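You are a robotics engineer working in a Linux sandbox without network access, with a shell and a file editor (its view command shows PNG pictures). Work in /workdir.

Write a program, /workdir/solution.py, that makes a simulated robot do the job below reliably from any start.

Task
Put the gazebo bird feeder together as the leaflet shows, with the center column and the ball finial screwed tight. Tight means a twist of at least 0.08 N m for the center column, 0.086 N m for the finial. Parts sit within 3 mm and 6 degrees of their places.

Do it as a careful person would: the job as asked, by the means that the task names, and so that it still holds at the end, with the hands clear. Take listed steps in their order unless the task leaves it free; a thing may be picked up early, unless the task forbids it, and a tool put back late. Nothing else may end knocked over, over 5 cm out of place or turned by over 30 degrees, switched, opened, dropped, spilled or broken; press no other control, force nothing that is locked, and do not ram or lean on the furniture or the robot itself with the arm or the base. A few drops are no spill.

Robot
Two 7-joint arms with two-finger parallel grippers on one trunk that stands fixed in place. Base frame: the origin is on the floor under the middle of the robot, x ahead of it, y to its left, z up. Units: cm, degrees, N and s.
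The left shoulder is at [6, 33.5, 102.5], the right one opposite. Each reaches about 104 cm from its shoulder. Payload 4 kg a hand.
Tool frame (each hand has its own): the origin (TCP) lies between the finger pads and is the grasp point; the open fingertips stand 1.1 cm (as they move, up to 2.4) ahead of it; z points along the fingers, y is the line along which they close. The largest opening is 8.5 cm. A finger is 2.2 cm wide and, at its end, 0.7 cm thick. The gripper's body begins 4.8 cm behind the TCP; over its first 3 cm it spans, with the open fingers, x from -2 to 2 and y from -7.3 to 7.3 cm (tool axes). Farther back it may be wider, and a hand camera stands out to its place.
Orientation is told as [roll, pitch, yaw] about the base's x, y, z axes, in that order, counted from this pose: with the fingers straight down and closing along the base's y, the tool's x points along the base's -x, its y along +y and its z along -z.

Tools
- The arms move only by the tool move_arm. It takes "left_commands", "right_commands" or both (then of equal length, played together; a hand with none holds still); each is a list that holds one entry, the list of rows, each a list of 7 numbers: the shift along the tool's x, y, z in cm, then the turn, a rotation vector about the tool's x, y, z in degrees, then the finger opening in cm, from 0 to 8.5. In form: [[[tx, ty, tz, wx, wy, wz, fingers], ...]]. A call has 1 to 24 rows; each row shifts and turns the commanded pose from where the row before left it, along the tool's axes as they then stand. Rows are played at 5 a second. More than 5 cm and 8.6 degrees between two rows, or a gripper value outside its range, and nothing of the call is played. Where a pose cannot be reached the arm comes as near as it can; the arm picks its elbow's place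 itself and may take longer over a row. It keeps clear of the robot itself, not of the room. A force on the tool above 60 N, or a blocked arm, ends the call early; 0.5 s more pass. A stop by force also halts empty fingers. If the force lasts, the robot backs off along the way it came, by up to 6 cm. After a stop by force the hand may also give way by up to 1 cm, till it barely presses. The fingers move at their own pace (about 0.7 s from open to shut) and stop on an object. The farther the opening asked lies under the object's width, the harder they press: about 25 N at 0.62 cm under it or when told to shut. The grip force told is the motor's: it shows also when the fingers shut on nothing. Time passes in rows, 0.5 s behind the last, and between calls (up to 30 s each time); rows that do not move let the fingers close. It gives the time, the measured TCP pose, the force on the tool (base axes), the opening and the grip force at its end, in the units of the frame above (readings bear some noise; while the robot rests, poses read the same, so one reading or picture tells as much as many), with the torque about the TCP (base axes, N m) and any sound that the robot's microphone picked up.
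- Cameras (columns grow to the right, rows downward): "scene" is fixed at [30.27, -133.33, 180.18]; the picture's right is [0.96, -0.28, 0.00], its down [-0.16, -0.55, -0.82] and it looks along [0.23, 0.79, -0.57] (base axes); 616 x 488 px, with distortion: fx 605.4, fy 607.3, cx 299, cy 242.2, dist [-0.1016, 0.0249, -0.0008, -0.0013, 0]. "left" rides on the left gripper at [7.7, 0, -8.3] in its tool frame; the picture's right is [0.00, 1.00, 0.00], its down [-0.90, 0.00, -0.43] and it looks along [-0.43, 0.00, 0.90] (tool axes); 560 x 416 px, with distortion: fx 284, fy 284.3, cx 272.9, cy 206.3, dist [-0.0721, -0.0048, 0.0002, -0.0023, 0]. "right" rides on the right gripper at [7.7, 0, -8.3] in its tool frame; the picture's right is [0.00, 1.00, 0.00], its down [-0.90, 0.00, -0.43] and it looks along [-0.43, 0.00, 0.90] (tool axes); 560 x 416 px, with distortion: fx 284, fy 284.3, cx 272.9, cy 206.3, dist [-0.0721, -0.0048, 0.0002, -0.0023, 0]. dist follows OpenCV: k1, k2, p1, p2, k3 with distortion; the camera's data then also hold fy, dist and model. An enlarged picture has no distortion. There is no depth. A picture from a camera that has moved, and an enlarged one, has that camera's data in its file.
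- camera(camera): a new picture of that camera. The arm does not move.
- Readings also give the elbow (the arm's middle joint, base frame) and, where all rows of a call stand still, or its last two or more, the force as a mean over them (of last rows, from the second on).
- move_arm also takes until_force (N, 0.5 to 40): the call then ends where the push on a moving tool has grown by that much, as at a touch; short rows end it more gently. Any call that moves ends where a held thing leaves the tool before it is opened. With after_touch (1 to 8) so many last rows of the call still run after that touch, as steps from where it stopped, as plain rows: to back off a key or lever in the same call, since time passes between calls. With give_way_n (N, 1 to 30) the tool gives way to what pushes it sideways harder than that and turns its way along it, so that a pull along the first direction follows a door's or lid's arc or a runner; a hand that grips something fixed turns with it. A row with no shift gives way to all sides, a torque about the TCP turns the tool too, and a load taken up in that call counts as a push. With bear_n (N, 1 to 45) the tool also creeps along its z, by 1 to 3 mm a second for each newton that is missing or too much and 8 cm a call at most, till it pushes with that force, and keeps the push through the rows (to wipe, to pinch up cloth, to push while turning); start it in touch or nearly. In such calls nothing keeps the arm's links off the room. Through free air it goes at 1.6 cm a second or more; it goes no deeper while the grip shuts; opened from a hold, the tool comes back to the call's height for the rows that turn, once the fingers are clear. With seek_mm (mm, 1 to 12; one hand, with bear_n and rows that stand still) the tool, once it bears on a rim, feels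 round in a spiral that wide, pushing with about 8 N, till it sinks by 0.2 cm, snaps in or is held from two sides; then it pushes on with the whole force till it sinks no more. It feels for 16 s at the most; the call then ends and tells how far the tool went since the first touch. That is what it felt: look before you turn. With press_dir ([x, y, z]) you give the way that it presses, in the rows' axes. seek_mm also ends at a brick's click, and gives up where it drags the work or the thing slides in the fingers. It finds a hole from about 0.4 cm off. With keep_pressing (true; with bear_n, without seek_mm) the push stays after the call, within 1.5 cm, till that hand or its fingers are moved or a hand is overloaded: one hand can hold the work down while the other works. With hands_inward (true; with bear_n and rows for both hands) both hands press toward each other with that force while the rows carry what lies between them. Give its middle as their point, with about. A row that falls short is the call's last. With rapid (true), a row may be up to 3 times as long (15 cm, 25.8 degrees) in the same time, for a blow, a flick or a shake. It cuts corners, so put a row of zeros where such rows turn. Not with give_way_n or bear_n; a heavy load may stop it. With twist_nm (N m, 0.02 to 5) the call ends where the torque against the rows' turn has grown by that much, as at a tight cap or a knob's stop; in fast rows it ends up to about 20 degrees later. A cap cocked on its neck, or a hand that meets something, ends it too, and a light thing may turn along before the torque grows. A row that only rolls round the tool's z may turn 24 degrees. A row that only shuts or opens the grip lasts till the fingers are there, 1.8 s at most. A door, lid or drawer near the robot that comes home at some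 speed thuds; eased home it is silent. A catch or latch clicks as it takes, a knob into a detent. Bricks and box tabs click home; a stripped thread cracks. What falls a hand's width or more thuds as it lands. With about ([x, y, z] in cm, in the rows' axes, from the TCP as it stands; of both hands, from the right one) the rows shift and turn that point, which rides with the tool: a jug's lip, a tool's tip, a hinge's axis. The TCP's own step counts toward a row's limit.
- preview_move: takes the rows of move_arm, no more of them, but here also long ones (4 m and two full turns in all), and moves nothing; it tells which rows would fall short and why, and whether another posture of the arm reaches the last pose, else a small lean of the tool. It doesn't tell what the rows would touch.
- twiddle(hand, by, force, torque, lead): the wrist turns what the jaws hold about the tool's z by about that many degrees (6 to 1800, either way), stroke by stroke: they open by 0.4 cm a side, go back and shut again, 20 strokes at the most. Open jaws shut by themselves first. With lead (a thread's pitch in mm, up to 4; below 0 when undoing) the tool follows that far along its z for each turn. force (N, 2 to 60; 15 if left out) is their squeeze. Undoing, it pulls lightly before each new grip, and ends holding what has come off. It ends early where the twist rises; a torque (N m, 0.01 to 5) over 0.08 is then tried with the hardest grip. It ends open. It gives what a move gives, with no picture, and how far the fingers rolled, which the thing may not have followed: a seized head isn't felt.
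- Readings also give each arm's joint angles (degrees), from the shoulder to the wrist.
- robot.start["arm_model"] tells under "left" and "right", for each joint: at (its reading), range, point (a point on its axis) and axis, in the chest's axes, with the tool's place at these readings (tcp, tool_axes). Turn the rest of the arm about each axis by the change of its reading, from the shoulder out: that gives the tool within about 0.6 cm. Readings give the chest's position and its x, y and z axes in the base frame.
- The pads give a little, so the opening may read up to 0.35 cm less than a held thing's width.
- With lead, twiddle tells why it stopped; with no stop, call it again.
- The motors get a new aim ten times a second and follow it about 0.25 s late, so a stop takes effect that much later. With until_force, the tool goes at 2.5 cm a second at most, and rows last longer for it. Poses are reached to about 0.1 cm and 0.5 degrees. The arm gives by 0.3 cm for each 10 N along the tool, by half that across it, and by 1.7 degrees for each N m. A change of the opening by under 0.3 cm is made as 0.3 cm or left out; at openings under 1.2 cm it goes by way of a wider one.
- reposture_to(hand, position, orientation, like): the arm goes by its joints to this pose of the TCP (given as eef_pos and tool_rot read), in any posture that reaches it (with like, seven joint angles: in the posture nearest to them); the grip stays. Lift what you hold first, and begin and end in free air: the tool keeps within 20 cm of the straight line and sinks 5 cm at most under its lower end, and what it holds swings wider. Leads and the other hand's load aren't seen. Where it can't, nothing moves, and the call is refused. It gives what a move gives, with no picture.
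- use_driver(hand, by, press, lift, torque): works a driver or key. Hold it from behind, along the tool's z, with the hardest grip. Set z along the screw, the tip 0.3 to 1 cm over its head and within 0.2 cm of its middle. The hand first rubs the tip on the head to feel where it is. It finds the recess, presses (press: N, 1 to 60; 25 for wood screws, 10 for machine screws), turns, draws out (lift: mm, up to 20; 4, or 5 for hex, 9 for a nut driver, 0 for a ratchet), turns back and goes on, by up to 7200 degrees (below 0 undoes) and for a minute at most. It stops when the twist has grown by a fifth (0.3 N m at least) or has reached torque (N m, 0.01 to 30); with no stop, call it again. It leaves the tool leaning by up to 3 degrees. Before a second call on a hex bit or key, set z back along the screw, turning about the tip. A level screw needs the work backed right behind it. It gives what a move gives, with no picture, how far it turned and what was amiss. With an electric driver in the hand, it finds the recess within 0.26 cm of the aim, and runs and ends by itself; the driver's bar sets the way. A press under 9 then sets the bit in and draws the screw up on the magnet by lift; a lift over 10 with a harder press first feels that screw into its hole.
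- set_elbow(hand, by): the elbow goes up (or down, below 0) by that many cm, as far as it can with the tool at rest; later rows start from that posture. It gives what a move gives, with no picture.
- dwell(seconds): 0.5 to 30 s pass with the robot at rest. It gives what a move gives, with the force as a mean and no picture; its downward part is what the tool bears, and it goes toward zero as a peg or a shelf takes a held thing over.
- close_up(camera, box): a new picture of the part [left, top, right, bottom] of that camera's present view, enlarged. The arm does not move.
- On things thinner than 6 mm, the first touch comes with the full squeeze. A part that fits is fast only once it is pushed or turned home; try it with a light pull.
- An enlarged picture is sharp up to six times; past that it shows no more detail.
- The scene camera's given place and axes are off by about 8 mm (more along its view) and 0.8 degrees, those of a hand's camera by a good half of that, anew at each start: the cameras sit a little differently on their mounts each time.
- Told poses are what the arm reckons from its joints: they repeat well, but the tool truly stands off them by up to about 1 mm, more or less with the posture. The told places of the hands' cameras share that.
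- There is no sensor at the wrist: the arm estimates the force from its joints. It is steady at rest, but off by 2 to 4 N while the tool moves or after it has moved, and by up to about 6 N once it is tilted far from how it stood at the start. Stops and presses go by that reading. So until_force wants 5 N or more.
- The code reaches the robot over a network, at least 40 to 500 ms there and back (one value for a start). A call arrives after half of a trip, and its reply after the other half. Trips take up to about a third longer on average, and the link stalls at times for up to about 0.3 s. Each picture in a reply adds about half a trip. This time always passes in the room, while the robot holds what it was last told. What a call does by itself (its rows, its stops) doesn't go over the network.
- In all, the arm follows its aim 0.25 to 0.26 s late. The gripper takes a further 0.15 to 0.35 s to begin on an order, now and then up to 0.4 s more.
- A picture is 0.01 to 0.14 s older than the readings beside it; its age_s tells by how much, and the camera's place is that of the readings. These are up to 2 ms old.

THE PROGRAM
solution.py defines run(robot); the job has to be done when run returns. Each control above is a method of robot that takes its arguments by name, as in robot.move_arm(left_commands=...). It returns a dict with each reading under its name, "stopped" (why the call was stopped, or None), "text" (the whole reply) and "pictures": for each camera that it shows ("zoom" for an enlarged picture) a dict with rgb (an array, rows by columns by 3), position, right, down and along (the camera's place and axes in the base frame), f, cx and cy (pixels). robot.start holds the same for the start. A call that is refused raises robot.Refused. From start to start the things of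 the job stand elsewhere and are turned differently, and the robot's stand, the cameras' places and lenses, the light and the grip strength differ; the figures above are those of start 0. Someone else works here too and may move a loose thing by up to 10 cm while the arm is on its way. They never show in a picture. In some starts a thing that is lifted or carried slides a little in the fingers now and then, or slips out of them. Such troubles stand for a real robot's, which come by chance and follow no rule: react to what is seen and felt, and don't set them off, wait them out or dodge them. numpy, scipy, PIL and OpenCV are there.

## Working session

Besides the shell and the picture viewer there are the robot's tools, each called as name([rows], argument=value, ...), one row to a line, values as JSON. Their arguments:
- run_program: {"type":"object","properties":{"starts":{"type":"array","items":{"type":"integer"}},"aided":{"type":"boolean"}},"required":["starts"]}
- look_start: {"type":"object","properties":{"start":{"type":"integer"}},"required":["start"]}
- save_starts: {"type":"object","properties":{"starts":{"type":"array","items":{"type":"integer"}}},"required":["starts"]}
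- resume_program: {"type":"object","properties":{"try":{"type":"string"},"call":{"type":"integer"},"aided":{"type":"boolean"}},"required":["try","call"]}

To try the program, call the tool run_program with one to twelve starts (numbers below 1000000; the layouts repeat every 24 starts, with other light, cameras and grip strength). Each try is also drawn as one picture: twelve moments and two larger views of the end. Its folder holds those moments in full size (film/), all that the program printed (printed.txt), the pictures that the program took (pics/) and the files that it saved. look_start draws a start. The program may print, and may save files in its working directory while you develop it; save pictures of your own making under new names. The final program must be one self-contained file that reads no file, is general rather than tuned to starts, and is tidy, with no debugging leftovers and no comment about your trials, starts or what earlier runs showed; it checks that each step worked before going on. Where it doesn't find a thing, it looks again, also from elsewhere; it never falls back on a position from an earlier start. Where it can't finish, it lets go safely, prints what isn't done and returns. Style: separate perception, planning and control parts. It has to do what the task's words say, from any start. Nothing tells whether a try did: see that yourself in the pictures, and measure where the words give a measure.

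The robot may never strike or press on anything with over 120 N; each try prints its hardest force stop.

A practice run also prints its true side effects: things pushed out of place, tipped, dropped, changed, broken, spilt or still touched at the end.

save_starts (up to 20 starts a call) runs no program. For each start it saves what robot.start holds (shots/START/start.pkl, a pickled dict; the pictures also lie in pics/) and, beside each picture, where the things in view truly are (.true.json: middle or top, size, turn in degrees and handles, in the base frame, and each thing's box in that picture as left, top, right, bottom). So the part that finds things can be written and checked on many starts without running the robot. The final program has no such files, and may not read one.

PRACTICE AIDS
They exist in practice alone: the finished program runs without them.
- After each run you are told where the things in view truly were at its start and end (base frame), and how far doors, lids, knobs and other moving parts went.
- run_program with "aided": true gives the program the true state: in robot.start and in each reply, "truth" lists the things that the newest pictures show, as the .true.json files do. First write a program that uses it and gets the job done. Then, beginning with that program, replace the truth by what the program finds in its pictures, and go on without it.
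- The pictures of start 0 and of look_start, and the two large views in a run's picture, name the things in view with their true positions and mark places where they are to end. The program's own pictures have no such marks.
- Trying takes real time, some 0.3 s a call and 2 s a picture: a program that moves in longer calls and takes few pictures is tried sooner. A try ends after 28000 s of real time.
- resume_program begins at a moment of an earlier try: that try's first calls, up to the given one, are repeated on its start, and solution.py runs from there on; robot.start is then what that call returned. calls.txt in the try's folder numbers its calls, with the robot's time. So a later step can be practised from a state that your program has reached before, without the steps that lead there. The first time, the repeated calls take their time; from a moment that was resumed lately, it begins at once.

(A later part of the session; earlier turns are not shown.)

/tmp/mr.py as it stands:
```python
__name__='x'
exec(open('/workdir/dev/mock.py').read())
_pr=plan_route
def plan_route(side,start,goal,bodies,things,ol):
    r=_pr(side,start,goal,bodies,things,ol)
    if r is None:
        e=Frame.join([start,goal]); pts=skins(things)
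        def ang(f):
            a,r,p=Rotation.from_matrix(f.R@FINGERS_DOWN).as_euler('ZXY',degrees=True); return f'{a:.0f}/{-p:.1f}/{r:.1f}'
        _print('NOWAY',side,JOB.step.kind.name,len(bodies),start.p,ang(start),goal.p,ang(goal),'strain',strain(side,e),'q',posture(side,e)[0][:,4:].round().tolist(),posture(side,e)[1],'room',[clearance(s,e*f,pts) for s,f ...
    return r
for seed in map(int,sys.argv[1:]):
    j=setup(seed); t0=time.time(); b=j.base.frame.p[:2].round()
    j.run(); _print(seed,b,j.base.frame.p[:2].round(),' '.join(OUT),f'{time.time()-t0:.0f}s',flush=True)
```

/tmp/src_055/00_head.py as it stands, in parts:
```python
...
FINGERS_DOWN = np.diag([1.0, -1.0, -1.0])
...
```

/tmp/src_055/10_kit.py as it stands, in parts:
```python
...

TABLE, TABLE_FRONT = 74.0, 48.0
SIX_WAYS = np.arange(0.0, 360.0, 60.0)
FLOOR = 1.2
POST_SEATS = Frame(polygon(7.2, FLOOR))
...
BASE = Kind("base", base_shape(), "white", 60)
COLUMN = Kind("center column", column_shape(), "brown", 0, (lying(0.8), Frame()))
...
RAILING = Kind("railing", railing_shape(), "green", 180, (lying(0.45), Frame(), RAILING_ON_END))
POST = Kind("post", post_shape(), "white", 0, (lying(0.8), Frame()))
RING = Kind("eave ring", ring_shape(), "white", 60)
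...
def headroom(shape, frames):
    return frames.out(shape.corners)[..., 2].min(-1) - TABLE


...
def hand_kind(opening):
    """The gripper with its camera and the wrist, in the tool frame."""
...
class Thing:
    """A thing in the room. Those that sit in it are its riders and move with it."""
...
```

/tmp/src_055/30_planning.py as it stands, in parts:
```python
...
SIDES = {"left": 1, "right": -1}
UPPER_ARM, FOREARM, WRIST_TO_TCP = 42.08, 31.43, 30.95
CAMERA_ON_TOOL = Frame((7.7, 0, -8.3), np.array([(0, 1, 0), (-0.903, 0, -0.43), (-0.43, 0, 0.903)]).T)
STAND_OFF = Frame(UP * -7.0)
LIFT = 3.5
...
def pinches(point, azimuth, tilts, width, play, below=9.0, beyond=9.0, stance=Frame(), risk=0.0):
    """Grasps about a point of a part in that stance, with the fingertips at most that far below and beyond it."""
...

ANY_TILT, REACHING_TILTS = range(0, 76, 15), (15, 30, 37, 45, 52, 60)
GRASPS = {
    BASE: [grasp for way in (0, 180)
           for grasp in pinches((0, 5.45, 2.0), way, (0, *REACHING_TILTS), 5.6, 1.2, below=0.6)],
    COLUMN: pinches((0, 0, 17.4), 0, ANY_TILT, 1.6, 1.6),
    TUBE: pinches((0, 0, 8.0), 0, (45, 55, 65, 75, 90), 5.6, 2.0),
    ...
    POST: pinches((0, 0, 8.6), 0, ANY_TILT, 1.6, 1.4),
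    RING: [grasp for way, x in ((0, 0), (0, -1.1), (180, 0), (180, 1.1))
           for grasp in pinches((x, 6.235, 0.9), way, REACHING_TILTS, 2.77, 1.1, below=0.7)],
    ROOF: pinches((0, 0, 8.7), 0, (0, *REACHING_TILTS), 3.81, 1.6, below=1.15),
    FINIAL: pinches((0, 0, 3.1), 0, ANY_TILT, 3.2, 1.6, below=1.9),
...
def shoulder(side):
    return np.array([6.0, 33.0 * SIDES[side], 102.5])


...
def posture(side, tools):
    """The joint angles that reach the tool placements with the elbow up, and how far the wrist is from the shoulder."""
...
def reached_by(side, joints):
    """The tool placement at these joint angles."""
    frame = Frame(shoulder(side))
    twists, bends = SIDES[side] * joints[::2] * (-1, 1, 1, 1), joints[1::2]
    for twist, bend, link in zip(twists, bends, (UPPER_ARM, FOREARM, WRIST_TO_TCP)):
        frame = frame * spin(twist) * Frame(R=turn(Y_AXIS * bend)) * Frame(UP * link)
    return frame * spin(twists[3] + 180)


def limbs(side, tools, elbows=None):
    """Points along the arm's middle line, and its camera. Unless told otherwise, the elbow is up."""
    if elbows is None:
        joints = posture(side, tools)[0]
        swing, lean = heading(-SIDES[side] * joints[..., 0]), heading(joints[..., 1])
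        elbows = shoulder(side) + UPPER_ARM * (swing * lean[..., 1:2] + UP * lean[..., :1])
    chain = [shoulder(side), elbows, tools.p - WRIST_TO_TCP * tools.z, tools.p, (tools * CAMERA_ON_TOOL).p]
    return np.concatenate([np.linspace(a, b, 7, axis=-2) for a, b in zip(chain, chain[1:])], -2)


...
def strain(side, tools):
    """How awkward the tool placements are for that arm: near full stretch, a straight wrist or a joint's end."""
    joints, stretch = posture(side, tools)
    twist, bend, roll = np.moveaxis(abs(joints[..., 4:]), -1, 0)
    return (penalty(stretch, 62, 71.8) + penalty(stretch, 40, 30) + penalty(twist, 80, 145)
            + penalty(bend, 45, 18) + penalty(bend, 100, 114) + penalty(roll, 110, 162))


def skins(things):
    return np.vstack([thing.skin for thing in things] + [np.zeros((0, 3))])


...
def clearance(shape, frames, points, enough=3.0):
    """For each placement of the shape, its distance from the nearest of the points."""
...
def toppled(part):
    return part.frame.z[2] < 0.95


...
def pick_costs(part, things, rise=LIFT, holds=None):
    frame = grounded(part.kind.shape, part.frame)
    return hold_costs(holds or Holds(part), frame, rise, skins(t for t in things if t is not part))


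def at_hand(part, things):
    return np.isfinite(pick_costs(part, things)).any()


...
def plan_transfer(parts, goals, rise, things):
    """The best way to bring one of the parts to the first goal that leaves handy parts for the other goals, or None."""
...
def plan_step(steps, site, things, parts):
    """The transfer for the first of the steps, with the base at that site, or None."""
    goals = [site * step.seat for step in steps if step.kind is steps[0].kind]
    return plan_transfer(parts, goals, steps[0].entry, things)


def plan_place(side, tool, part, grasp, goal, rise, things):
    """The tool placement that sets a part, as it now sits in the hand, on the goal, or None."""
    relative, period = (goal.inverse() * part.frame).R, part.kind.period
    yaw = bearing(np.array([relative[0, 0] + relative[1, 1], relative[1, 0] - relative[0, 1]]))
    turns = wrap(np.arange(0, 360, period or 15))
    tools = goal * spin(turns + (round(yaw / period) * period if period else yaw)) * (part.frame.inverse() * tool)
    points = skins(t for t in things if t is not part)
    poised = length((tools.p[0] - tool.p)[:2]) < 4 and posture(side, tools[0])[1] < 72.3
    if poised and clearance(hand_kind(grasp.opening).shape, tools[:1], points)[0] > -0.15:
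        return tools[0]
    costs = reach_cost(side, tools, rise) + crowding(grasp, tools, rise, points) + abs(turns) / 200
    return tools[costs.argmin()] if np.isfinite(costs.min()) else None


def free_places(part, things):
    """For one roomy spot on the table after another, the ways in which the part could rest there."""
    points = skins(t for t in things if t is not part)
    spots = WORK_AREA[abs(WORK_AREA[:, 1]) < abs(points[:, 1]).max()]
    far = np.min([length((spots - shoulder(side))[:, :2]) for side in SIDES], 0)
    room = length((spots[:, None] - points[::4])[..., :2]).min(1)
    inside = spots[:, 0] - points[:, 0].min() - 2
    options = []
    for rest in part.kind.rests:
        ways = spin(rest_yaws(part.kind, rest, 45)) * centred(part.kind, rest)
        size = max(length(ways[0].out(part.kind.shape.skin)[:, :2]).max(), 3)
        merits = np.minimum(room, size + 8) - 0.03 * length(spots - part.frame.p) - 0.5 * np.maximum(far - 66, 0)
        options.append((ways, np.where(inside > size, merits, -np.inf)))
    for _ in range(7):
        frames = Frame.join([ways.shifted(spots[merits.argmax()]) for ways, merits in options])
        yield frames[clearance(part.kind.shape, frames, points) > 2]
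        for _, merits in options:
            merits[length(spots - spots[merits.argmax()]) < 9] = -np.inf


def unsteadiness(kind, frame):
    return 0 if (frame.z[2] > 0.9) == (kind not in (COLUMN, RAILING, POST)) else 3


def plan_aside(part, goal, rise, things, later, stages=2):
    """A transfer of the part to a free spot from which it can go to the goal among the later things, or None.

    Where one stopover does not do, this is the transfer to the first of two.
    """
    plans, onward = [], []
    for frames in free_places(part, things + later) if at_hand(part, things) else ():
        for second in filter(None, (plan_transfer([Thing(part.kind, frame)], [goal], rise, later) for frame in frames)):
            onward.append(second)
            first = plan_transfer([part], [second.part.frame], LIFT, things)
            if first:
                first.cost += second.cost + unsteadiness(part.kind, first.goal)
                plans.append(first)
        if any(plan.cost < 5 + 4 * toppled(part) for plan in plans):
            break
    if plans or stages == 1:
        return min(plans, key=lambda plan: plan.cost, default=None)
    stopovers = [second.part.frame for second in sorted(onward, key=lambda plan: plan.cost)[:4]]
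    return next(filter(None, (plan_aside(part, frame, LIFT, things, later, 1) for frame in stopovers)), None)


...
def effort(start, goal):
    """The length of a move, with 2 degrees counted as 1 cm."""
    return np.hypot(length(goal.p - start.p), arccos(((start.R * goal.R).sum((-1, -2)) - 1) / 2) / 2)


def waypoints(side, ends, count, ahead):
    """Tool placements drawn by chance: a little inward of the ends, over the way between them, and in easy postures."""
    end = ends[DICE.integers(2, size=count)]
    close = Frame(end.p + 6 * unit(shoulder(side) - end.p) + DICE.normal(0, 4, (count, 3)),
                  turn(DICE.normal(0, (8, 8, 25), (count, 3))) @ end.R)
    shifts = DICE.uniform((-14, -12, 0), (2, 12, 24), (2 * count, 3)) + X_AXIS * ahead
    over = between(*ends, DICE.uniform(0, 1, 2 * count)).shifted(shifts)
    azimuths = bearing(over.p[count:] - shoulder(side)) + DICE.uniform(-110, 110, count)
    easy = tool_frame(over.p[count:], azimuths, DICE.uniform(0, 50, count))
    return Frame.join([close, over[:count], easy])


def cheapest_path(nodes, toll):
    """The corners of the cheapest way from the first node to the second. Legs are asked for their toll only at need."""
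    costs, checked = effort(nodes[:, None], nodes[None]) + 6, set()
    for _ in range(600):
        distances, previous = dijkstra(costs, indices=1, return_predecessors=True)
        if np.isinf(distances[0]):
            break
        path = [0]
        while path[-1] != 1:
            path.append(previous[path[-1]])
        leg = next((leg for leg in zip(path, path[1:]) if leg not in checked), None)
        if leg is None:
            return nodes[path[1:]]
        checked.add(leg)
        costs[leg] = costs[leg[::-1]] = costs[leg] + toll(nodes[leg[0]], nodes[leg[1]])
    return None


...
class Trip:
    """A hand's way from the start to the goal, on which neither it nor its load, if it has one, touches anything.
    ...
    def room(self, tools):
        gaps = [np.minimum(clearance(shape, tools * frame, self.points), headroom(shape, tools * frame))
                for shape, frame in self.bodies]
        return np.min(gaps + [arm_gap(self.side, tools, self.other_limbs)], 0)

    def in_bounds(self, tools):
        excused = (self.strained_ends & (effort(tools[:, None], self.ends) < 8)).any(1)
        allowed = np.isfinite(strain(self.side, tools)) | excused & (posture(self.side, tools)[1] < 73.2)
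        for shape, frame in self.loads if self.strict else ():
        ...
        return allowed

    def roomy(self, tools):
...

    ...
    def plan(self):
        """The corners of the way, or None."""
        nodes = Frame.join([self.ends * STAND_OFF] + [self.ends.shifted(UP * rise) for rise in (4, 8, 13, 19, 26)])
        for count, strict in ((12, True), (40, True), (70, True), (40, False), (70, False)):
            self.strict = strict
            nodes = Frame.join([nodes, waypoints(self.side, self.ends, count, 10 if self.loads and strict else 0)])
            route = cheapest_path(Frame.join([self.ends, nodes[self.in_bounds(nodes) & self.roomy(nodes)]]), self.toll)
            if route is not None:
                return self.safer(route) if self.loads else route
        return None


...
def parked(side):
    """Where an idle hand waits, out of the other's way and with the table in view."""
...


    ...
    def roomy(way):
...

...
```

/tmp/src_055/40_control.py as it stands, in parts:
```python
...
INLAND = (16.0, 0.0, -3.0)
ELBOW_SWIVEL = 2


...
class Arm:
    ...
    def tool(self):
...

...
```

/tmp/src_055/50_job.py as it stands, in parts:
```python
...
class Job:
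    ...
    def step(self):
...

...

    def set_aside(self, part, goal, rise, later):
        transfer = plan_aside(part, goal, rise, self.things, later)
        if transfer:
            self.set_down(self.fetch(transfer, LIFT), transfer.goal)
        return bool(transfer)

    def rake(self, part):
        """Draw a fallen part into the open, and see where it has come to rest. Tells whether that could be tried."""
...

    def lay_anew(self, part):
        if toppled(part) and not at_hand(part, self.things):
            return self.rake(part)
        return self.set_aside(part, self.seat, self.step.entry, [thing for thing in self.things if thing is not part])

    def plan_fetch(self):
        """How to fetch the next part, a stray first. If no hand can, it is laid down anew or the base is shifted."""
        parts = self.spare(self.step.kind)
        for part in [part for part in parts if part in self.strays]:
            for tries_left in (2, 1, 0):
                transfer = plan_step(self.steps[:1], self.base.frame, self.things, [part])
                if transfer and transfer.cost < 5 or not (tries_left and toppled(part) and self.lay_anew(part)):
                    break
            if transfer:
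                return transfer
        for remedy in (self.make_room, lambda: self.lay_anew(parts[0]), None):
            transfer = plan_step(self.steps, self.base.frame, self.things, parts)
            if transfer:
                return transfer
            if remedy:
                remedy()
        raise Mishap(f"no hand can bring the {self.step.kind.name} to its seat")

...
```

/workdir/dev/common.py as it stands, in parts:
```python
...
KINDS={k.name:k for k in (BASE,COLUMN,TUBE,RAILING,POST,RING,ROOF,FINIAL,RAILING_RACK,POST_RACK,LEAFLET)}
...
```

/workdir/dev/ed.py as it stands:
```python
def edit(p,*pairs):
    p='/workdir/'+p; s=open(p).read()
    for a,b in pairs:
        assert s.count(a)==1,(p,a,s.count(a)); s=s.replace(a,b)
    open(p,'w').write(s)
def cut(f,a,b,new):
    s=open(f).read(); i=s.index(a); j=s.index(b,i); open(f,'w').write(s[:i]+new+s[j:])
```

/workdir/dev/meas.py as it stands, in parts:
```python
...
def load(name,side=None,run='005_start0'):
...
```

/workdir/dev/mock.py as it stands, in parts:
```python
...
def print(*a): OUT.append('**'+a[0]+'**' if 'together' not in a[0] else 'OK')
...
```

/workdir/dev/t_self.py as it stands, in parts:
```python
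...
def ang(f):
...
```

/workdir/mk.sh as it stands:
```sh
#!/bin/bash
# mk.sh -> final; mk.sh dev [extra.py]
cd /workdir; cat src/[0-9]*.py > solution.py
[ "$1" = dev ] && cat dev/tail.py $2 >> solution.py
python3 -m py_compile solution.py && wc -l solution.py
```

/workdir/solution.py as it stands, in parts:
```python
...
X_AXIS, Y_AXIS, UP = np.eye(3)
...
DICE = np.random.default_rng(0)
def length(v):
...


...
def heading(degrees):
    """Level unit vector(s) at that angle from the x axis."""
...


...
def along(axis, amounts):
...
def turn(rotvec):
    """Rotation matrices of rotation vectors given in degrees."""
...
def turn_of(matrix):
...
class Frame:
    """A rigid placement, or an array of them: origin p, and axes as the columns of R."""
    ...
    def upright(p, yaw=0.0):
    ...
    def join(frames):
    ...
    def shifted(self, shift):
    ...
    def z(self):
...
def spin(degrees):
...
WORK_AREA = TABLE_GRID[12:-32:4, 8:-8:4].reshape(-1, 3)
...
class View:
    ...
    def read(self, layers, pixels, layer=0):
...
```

```bash
cd /workdir && cat > /tmp/e1.py <<'EOF'
exec(open('/workdir/dev/ed.py').read())
edit('src/10_kit.py',
 ("TABLE, TABLE_FRONT = 74.0, 48.0\n", "TABLE, TABLE_FRONT = 74.0, 48.0\nTABLE_BESIDE_RACKS = 47.0  # the table reaches at least this far to each side from midway between the racks\n"))
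edit('src/30_planning.py',
 ("""ANY_TILT, REACHING_TILTS = range(0, 76, 15), (15, 30, 37, 45, 52, 60)
GRASPS = {
    BASE: [grasp for way in (0, 180)
           for grasp in pinches((0, 5.45, 2.0), way, (0, *REACHING_TILTS), 5.6, 1.2, below=0.6)],
""", """def on_ring(azimuth, tilt):
    \"\"\"Grasps on a side of the ring, as far back from its middle as leaves the inner finger clear of the next side.\"\"\"
    back = min(1.1, 1.7 - 1.2 * np.tan(np.radians(tilt)))
    return pinches((0, 6.235, 0.9) - back * heading(azimuth), azimuth, [tilt], 2.77, 1.1, below=0.7)


ANY_TILT, REACHING_TILTS = range(0, 76, 15), (15, 30, 37, 45, 52, 60)
GRASPS = {
    BASE: [grasp for way in (0, 180) for grasp in pinches((0, 5.45, 2.0), way, (0, 15, 30, 37, 43), 5.6, 1.2, 0.6)],
"""),
 ("""    RING: [grasp for way, x in ((0, 0), (0, -1.1), (180, 0), (180, 1.1))
           for grasp in pinches((x, 6.235, 0.9), way, REACHING_TILTS, 2.77, 1.1, below=0.7)],
""", """    RING: [grasp for way in (0, 180) for tilt in REACHING_TILTS for grasp in on_ring(way, tilt)],
"""),
 ('''    """The tool placement at these joint angles."""
    frame = Frame(shoulder(side))
    twists, bends = SIDES[side] * joints[::2] * (-1, 1, 1, 1), joints[1::2]
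    for twist, bend, link in zip(twists, bends, (UPPER_ARM, FOREARM, WRIST_TO_TCP)):
        frame = frame * spin(twist) * Frame(R=turn(Y_AXIS * bend)) * Frame(UP * link)
''','''    """The tool placements at these joint angles."""
    frame = Frame(shoulder(side))
    twists, bends = (SIDES[side] * joints[..., ::2] * (-1, 1, 1, 1)).T, joints[..., 1::2].T
    for twist, bend, link in zip(twists, bends, (UPPER_ARM, FOREARM, WRIST_TO_TCP)):
        frame = frame * spin(twist) * Frame(R=turn(along(Y_AXIS, bend))) * Frame(UP * link)
'''),
 ("""    points = skins(t for t in things if t is not part)
    poised = length((tools.p[0] - tool.p)[:2]) < 4 and posture(side, tools[0])[1] < 72.3
    if poised and clearance(hand_kind(grasp.opening).shape, tools[:1], points)[0] > -0.15:
        return tools[0]
""","""    points, hand, nearest = skins(t for t in things if t is not part), hand_kind(grasp.opening).shape, tools[0]
    poised = length((nearest.p - tool.p)[:2]) < 4 and length(turn_of(nearest.R @ tool.R.T)) < 25
    clear = clearance(hand, nearest[None], points)[0] > -0.15 and headroom(hand, nearest) > -0.5
    if poised and clear and posture(side, nearest)[1] < 72.3:
        return nearest
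"""),
 ("""    spots = WORK_AREA[abs(WORK_AREA[:, 1]) < abs(points[:, 1]).max()]
""","""    aside = abs(WORK_AREA[:, 1] - np.mean([t.frame.p[1] for t in things if t.kind.contents] or 0))
    inside = np.minimum(WORK_AREA[:, 0] - points[:, 0].min() - 2, TABLE_BESIDE_RACKS - aside)
    spots, inside = WORK_AREA[inside > 0], inside[inside > 0]
"""),
 ("""    inside = spots[:, 0] - points[:, 0].min() - 2
""",""),
 ("""    return 0 if (frame.z[2] > 0.9) == (kind not in (COLUMN, RAILING, POST)) else 3
""","""    \"\"\"Nothing for a slender part that lies flat, and for any other that stands upright.\"\"\"
    return 0 if frame.R[2, 1 if kind in (COLUMN, RAILING, POST) else 2] > 0.9 else 3
"""),
 ('''def plan_aside(part, goal, rise, things, later, stages=2):
    """A transfer of the part to a free spot from which it can go to the goal among the later things, or None.

    Where one stopover does not do, this is the transfer to the first of two.
    """
    plans, onward = [], []
    for frames in free_places(part, things + later) if at_hand(part, things) else ():
        for second in filter(None, (plan_transfer([Thing(part.kind, frame)], [goal], rise, later) for frame in frames)):
            onward.append(second)
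''','''def plan_aside(part, goal, rise, things, later, limit=np.inf, stages=2):
    """A transfer of the part to a free spot from which it can go to the goal among the later things, or None.

    Going on from there has to cost less than the limit. Where one stopover does not do, this leads to the first of two.
    """
    plans, onward = [], []
    for frames in free_places(part, things + later) if at_hand(part, things) else ():
        seconds = (plan_transfer([Thing(part.kind, frame)], [goal], rise, later) for frame in frames)
        for second in (second for second in seconds if second and second.cost < limit):
            onward.append(second)
'''),
 ("(plan_aside(part, frame, LIFT, things, later, 1) for frame in stopovers)","(plan_aside(part, frame, LIFT, things, later, stages=1) for frame in stopovers)"),
 ('''    """Tool placements drawn by chance: a little inward of the ends, over the way between them, and in easy postures."""
''','''    """Tool placements drawn by chance.

    They lie a little inward of the ends, over the straight way, in easy postures, and over the way of the joints.
    """
'''),
 ("""    return Frame.join([close, over[:count], easy])
""","""    first, last = posture(side, ends)[0]
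    joints = DICE.normal(first + along(last - first, DICE.uniform(0, 1, count)), (5, 5, 0, 5, 5, 5, 5))
    joints[:, SHOULDER_LEAN] -= DICE.uniform(0, 25, count)
    return Frame.join([close, over[:count], easy, reached_by(side, joints)])
"""),
 ("UPPER_ARM, FOREARM, WRIST_TO_TCP = 42.08, 31.43, 30.95\n","UPPER_ARM, FOREARM, WRIST_TO_TCP = 42.08, 31.43, 30.95\nSHOULDER_LEAN, ELBOW_SWIVEL = 1, 2\n"),
 ("heading(-SIDES[side] * joints[..., 0]), heading(joints[..., 1])","heading(-SIDES[side] * joints[..., 0]), heading(joints[..., SHOULDER_LEAN])"),
)
edit('src/40_control.py',("ELBOW_SWIVEL = 2\n",""))
edit('src/50_job.py',
 ("""    def set_aside(self, part, goal, rise, later):
        transfer = plan_aside(part, goal, rise, self.things, later)
""","""    def set_aside(self, part, goal, rise, later, limit=np.inf):
        transfer = plan_aside(part, goal, rise, self.things, later, limit)
"""),
 ("""    def lay_anew(self, part):
        if toppled(part) and not at_hand(part, self.things):
            return self.rake(part)
        return self.set_aside(part, self.seat, self.step.entry, [thing for thing in self.things if thing is not part])
""","""    def lay_anew(self, part, direct=None):
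        \"\"\"Bring a part to where it is easier to fetch than by the direct transfer. Tells whether it could be tried.\"\"\"
        if toppled(part) and not at_hand(part, self.things):
            return self.rake(part)
        others = [thing for thing in self.things if thing is not part]
        return self.set_aside(part, self.seat, self.step.entry, others, direct.cost - 1 if direct else np.inf)
"""),
 ('''a stray first. If no hand can, it is laid down anew or the base is shifted."""''','''a stray first. Where that is hard, it is laid anew or the base is shifted."""'''),
 ("""                if transfer and transfer.cost < 5 or not (tries_left and toppled(part) and self.lay_anew(part)):
                    break
""","""                easy = transfer and transfer.cost < 5
                if easy or not (tries_left and toppled(part) and self.lay_anew(part, transfer)):
                    break
"""),
 ("""        for remedy in (self.make_room, lambda: self.lay_anew(parts[0]), None):
            transfer = plan_step(self.steps, self.base.frame, self.things, parts)
            if transfer:
                return transfer
""","""        for limit, remedy in ((7, self.make_room), (np.inf, lambda: self.lay_anew(parts[0])), (np.inf, None)):
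            transfer = plan_step(self.steps, self.base.frame, self.things, parts)
            if transfer and transfer.cost < limit:
                return transfer
"""),
)
EOF
python3 /tmp/e1.py && ./mk.sh && awk 'length>120' solution.py; python3 dev/t_self.py | grep eave
cat > dev/t_basereach.py <<'EOF'
exec(open('/workdir/dev/common.py').read())
for y in (-15,0,15):
    print(y,[int(np.isfinite([pick_costs(Thing(BASE,Frame.upright((x,y,74),yaw)),[],0).min() for yaw in range(0,60,6)]).sum()) for x in (78,82,86,88,90,92,94)])
q=posture('left',parked('left'))[0]; print(reached_by('left',q).p, reached_by('left',np.array([q,q])).p)
EOF
python3 dev/t_basereach.py
```

```text
2183 solution.py
eave ring -1.6,-0/15/0:0.49 -2.1,-0/30/0:0.33 -2.2,-0/37/0:0.32 -2.2,-0/45/0:0.29 -2.2,-0/52/0:0.26 -2.1,-0/60/0:0.19 1.6,180/15/0:0.47 2.1,180/30/0:0.34 2.2,180/37/0:0.33 2.2,180/45/0:0.29 2.2,180/52/0:0.26 2.1,180/60/0:0.19
-15 [10, 10, 10, 10, 10, 10, 10]
0 [10, 10, 10, 10, 10, 10, 10]
15 [10, 10, 10, 10, 10, 10, 10]
[ 50.  38. 110.] [[ 50.  38. 110.]
 [ 50.  38. 110.]]
```

```bash
cd /workdir && (timeout 570 python3 dev/mr.py 1018 1013 1022 1009 > /tmp/o1.txt 2>&1 &) ; timeout 570 python3 dev/mr.py 1001 1008 1012 1015 > /tmp/o2.txt 2>&1; sleep 5; cat /tmp/o1.txt /tmp/o2.txt
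```

```text
1018 [] [74. 15.] [64. 13.]   [aside] fin-r6 bas-l0 col-l0 sw90 tub-r1 rai-l5 rai-l4 rai-r4 rai-l6 rin-r1 roo-l1 fin-r1 sw90 OK 84s
1013 [('eave ring', array([ 96., -26.]))] [70.  4.] [62.  1.]   [aside] fin-r7 bas-l0 col-l0 sw90 tub-r1 rai-r4 rai-l5 rin-r4 roo-l1 fin-r2 sw90 OK 95s
NOWAY right railing False [55.4   9.09 85.21] -172/-47.0/0.0 [ 50. -38. 110.] -115/-25.0/0.0 strain [0.78 0.  ] q [[93.0, 32.0, 50.0], [-25.0, 81.0, -87.0]] [47.48 55.03] room [2.59 3.  ] [21.17 53.  ]
1022 [('finial', array([88.,  4.]))] [66.  6.] [63.  4.]   [aside] fin-r10 bas-l0 col-l0 sw90 tub-r1 (LOOSE) **Looking again, as the right hand has no clear way.** rai-r5 rai-l4 rin-r1 roo-l2 fin-r1 sw90 OK 183s
1001 [] [ 76. -10.] [69. -3.]   [aside] fin-l5 bas-r0 col-l0 sw90 tub-r1 rai-l6 rin-r1 roo-l1 fin-l1 sw90 OK 88s
/workdir/src/40_control.py:32: UserWarning: Gimbal lock detected. Setting third angle to zero since it is not possible to uniquely determine all angles.
  reply = getattr(self.robot, control)(**arguments)
1008 [] [69. 10.] [62.  2.]   bas-l0 col-l0 sw90 tub-r1 rai-r4 rai-l5 rin-r2 roo-l1 fin-l2 sw90 OK 81s
1012 [('seed tube', array([85., -2.])), ('finial', array([86.,  8.]))] [68.  4.] [60.  3.]   [aside] fin-l6 bas-l0 col-l0 sw90 tub-l2 rai-r4 rai-l5 rai-r4 rai-r4 rai-r6 rai-l4 rin-r1 roo-l1 fin-r1 sw90 OK 104s
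1015 [] [74.  5.] [61.  3.]   [aside] fin-l7 bas-l0 col-l0 sw90 tub-r1 [ROOM] rai-l7 rai-l4 rai-r4 rai-r5 rai-l4 rin-r1 roo-l1 fin-l1 sw90 OK 112s
  finial aside [ 90.7   2.  186.4   7.5  68.6   7.3   8.5]
 center column [40.8  1.4 57.   4.9 64.6  3.5  1.2]
     seed tube [110.5   3.3 283.8  12.2  75.1   7.    3.9]
       railing [ 74.    2.9 203.2   8.1  63.4   5.8   3.6]
          post [ 41.7   3.6 154.4   9.2  61.6   3.6   1.6]
     eave ring [ 55.8   4.5 248.9  15.3  69.    4.    1.4]
          roof [ 61.5   4.3 257.4  15.5  72.2   4.5   2. ]
        finial [ 71.2   3.3 228.4  11.2  66.7   4.8   2. ]
```

```bash
cd /workdir && python3 - <<'EOF'
exec(open('/workdir/dev/ed.py').read())
edit('dev/mr.py',("        e=Frame.join([start,goal]); pts=skins(things)\n","        e=Frame.join([start,goal]); pts=skins(things); fr=lambda f:(np.array(f.p),np.array(f.R))\n        pickle.dump((side,fr(start),fr(goal),JOB.arms[side].opening,load and (load.kind.name,*fr(load.frame)),[(t.kind.name,*fr(t.frame)) for t in things],ol),open('/workdir/dev/noway_%d.pkl'%(time.time()%1e5),'wb'))\n"))
EOF
(timeout 570 python3 dev/mr.py 1009 1000 1002 1003 1004 > /tmp/o2.txt 2>&1 &) ; timeout 570 python3 dev/mr.py 1018 1013 1022 > /tmp/o1.txt 2>&1; ls dev/noway*; grep -v '^   ' /tmp/o1.txt /tmp/o2.txt | cut -c1-250
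```

```text
dev/noway_33372.pkl
/tmp/o1.txt:1018 [] [74. 15.] [64. 13.]   [aside] fin-r6 bas-l0 col-l0 sw90 tub-r1 rai-l5 rai-l4 rai-r4 rai-l6 rin-r1 roo-l1 fin-r1 sw90 OK 95s
/tmp/o1.txt:1013 [('eave ring', array([ 96., -26.]))] [70.  4.] [62.  1.]   [aside] fin-r7 bas-l0 col-l0 sw90 tub-r1 rai-r4 rai-l5 rin-r4 roo-l1 fin-r2 sw90 OK 98s
/tmp/o1.txt:NOWAY right railing False [55.4   9.09 85.21] -172/-47.0/0.0 [ 50. -38. 110.] -115/-25.0/0.0 strain [0.78 0.  ] q [[93.0, 32.0, 50.0], [-25.0, 81.0, -87.0]] [47.48 55.03] room [2.59 3.  ] [21.17 53.  ]
/tmp/o1.txt:1022 [('finial', array([88.,  4.]))] [66.  6.] [63.  4.]   [aside] fin-r10 bas-l0 col-l0 sw90 tub-r1 (LOOSE) **Looking again, as the right hand has no clear way.** rai-r5 rai-l4 rin-r1 roo-l2 fin-r1 sw90 OK 191s
/tmp/o1.txt:  finial aside [64.7  1.3 89.2  4.5 68.4  4.7  2.8]
/tmp/o1.txt: center column [41.3  1.3 52.9  4.9 65.7  3.3  1.3]
/tmp/o1.txt:96.8  14.3  76.3   4.8   2. ]
/tmp/o2.txt:1009 [] [80. -5.] [ 72. -11.]   [aside] fin-r6 bas-r0 col-r0 sw90 tub-r1 [ROOM] bas-r0 rai-l5 rai-l4 pos-l5 rin-r1 roo-l2 fin-r2 sw90 OK 97s
/tmp/o2.txt:1000 [] [75. -1.] [72. -2.]   [aside] fin-r5 bas-r0 col-l0 sw90 tub-l1 rai-l4 rai-r4 rai-l4 rai-l4 rai-r4 pos-r5 rin-r2 roo-l2 fin-r1 sw90 OK 93s
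/tmp/o2.txt:1002 [] [71.  5.] [65. -3.]   [aside] fin-l6 bas-l0 col-l0 sw90 tub-r1 rai-r4 rai-r4 rai-l4 rai-l4 rin-r1 roo-l1 fin-l1 sw90 OK 91s
```

```bash
cd /workdir && cat > dev/t_noway.py <<'EOF'
exec(open('/workdir/dev/common.py').read())
def ang(f):
    a,r,p=Rotation.from_matrix(f.R@FINGERS_DOWN).as_euler('ZXY',degrees=True); return f'{a:.0f}/{-p:.1f}/{r:.1f}'
def mkT(fn):
    side,start,goal,op,load,things,ol=pickle.load(open(fn,'rb')); ts=[]
    for n,p,R in things:
        t=Thing(KINDS.get(n) or hand_kind(8.5),Frame(p,R)); t.riders=[]; ts.append(t)
    return Trip(side,Frame(*start),Frame(*goal),hand_kind(op).shape,load and Thing(KINDS[load[0]],Frame(*load[1:])),ts,ol)
if len(sys.argv)>2: exec(open(sys.argv[2]).read())
T=mkT(sys.argv[1]); side=T.side
toll=T.toll; cnt=[0,0,0]
def tl(a,b):
    r=toll(a,b); cnt[0]+=1; cnt[1]+=bool(np.isfinite(r)); cnt[2]+=bool(effort(a,T.ends[0])<.01); return r
T.toll=tl
for i in range(4):
    cnt[:]=0,0,0; t0=time.time(); r=T.plan(); print(r is not None,T.strict,cnt,round(time.time()-t0),None if r is None else [(f.p.round().tolist(),ang(f)) for f in r])
for h in (0,4,8,13,19):
    f=T.ends[:1].shifted(UP*h); print(h,posture(side,f)[0].round(),strain(side,f),T.room(f))
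q=posture(side,T.ends)[0]
for s in np.linspace(0,1,11):
    f=reached_by(side,q[0]+s*(q[1]-q[0]))[None]
    print(f.p[0],ang(f[0]),strain(side,f),T.room(f),T.in_bounds(f),T.roomy(f))
EOF
python3 dev/t_noway.py dev/noway_33372.pkl; cat /tmp/o2.txt | cut -c1-220 | head -5
```

```text
True True [568, 67, 55] 1 [([56.0, 3.0, 88.0], '172/-56.5/-5.5'), ([48.0, -35.0, 108.0], '-19/13.7/-14.3'), ([50.0, -38.0, 110.0], '-115/-25.0/0.0')]
True True [409, 42, 48] 1 [([55.0, -33.0, 99.0], '0/11.7/-22.6'), ([50.0, -38.0, 110.0], '-115/-25.0/0.0')]
True True [550, 43, 53] 1 [([55.0, 9.0, 84.0], '173/-42.2/5.3'), ([53.0, -8.0, 105.0], '0/16.3/0.0'), ([50.0, -38.0, 110.0], '-115/-25.0/0.0')]
True True [553, 62, 53] 1 [([61.0, -26.0, 103.0], '47/3.8/-38.0'), ([50.0, -38.0, 110.0], '-115/-25.0/0.0')]
0 [[ 55.  45.   0. 101.  93.  32.  50.]] [0.78] [2.59]
4 [[ 55.  40.   0. 100.  85.  33.  60.]] [0.66] [3.]
8 [[55. 36.  0. 98. 76. 33. 71.]] [0.54] [3.]
13 [[55. 32.  0. 95. 65. 36. 83.]] [0.33] [3.]
19 [[55. 28.  0. 90. 55. 41. 97.]] [0.07] [3.]
[55.4   9.09 85.21] -172/-47.0/0.0 [0.78] [2.59] [ True] [ True]
[60.99 -0.69 88.37] 158/-45.4/-15.3 [0.25] [1.37] [ True] [False]
[ 63.58 -10.81  90.77] 126/-37.2/-28.5 [0.03] [3.] [ True] [ True]
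[ 63.49 -20.13  92.47] 89/-22.6/-36.0 [0.] [3.] [ True] [ True]
[ 61.44 -27.75  93.71] 50/-5.9/-35.4 [0.] [3.] [ True] [ True]
[ 58.32 -33.23  94.79] 15/5.7/-27.8 [0.] [3.] [ True] [ True]
[ 55.05 -36.53  96.09] -15/9.6/-17.0 [0.] [3.] [ True] [ True]
[ 52.37 -38.04  97.98] -42/6.8/-6.5 [0.] [3.] [ True] [ True]
[ 50.67 -38.35 100.8 ] -68/-1.3/0.9 [0.] [3.] [ True] [ True]
[ 49.98 -38.15 104.78] -93/-12.7/3.2 [0.] [3.] [ True] [ True]
[ 50. -38. 110.] -115/-25.0/0.0 [0.] [3.] [ True] [ True]
1009 [] [80. -5.] [ 72. -11.]   [aside] fin-r6 bas-r0 col-r0 sw90 tub-r1 [ROOM] bas-r0 rai-l5 rai-l4 pos-l5 rin-r1 roo-l2 fin-r2 sw90 OK 97s
1000 [] [75. -1.] [72. -2.]   [aside] fin-r5 bas-r0 col-l0 sw90 tub-l1 rai-l4 rai-r4 rai-l4 rai-l4 rai-r4 pos-r5 rin-r2 roo-l2 fin-r1 sw90 OK 93s
1002 [] [71.  5.] [65. -3.]   [aside] fin-l6 bas-l0 col-l0 sw90 tub-r1 rai-r4 rai-r4 rai-l4 rai-l4 rin-r1 roo-l1 fin-l1 sw90 OK 91s
1003 [('seed tube', array([ 84., -18.]))] [68.  0.] [61.  1.]   [aside] fin-r4 bas-l0 col-l0 sw90 tub-r1 rai-r4 rai-l4 rai-l5 rin-r1 roo-l1 fin-r1 sw90 OK 105s
```

```bash
cd /workdir && cat > /tmp/e2.py <<'EOF'
exec(open('/workdir/dev/ed.py').read())
edit('src/30_planning.py',
 ('''def cheapest_path(nodes, toll):
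    """The corners of the cheapest way from the first node to the second. Legs are asked for their toll only at need."""
    costs, checked = effort(nodes[:, None], nodes[None]) + 6, set()
    for _ in range(600):
''','''def cheapest_path(side, nodes, toll):
    """The corners of the cheapest way from the first node to the second, on legs that wind the wrist by little.

    Legs are asked for their toll only at need.
    """
    twists, checked = posture(side, nodes)[0][:, 4::2], set()
    costs = np.where(abs(twists[:, None] - twists).sum(-1) < 170, effort(nodes[:, None], nodes[None]) + 6, np.inf)
    for _ in range(1500):
'''),
 ("""            route = cheapest_path(Frame.join([self.ends, nodes[self.in_bounds(nodes) & self.roomy(nodes)]]), self.toll)
""","""            free = nodes[self.in_bounds(nodes) & self.roomy(nodes)]
            route = cheapest_path(self.side, Frame.join([self.ends, free]), self.toll)
"""))
EOF
python3 /tmp/e2.py; python3 dev/t_noway.py dev/noway_33372.pkl | head -4 | cut -c1-200;  timeout 550 python3 dev/t_hard.py test
```

```text
True True [40, 20, 20] 0 [([56.0, 3.0, 88.0], '172/-56.5/-5.5'), ([48.0, -35.0, 108.0], '-19/13.7/-14.3'), ([50.0, -38.0, 110.0], '-115/-25.0/0.0')]
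True True [27, 15, 16] 0 [([55.0, -33.0, 99.0], '0/11.7/-22.6'), ([50.0, -38.0, 110.0], '-115/-25.0/0.0')]
True True [75, 28, 30] 1 [([55.0, 9.0, 84.0], '173/-42.2/5.3'), ([53.0, -8.0, 105.0], '0/16.3/0.0'), ([50.0, -38.0, 110.0], '-115/-25.0/0.0')]
True True [42, 16, 17] 0 [([61.0, -26.0, 103.0], '47/3.8/-38.0'), ([50.0, -38.0, 110.0], '-115/-25.0/0.0')]
right 6.1 [1.6  1.34] 5/193 4/170 5/174
left 6.7 [1.6  1.34] 3/76 4/59 3/76
left 5.6 [1.6  1.34] 4/60 4/56 3/52
right 5.9 [1.6  1.38] 2/130 2/140 4/127
right 6.3 [1.6  0.97] 4/161 4/155 5/153
right 8.5 [1.6  1.34] 4/104 5/100 5/104
left 6.9 [1.6  1.38] 2/53 3/55 3/48
left 7.1 [1.6  1.34] 4/69 3/81 3/81
right 5.7 [1.6  1.34] 4/191 5/173 5/171
right 6.4 [1.6  1.51] 4/153 4/144 5/163
left 6.0 [1.6  1.49] 3/86 3/87 3/91
left 8.5 [1.6  1.34] 4/74 3/69 3/66
left 6.3 [1.6  1.49] 3/69 3/73 2/69
right 5.5 [1.6  1.34] 4/144 4/147 4/143
time 160.0814447402954
```

```bash
cd /workdir && pkill -f dev/mr.py; cat /tmp/o2.txt | cut -c1-200 | sed -n 5p; ./mk.sh && awk 'length>120' solution.py; ./mk.sh dev && rm -rf /tmp/src_056 && cp -r src /tmp/src_056
```

```text
NOWAY right railing False [59.98  8.83 85.2 ] 178/-47.0/-0.0 [ 50. -38. 110.] -115/-25.0/0.0 strain [0.19 0.  ] q [[77.0, 38.0, 62.0], [-25.0, 81.0, -87.0]] [52.95 55.03] room [2.52 3.  ] [17.81 53.  
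2188 solution.py
2285 solution.py
```

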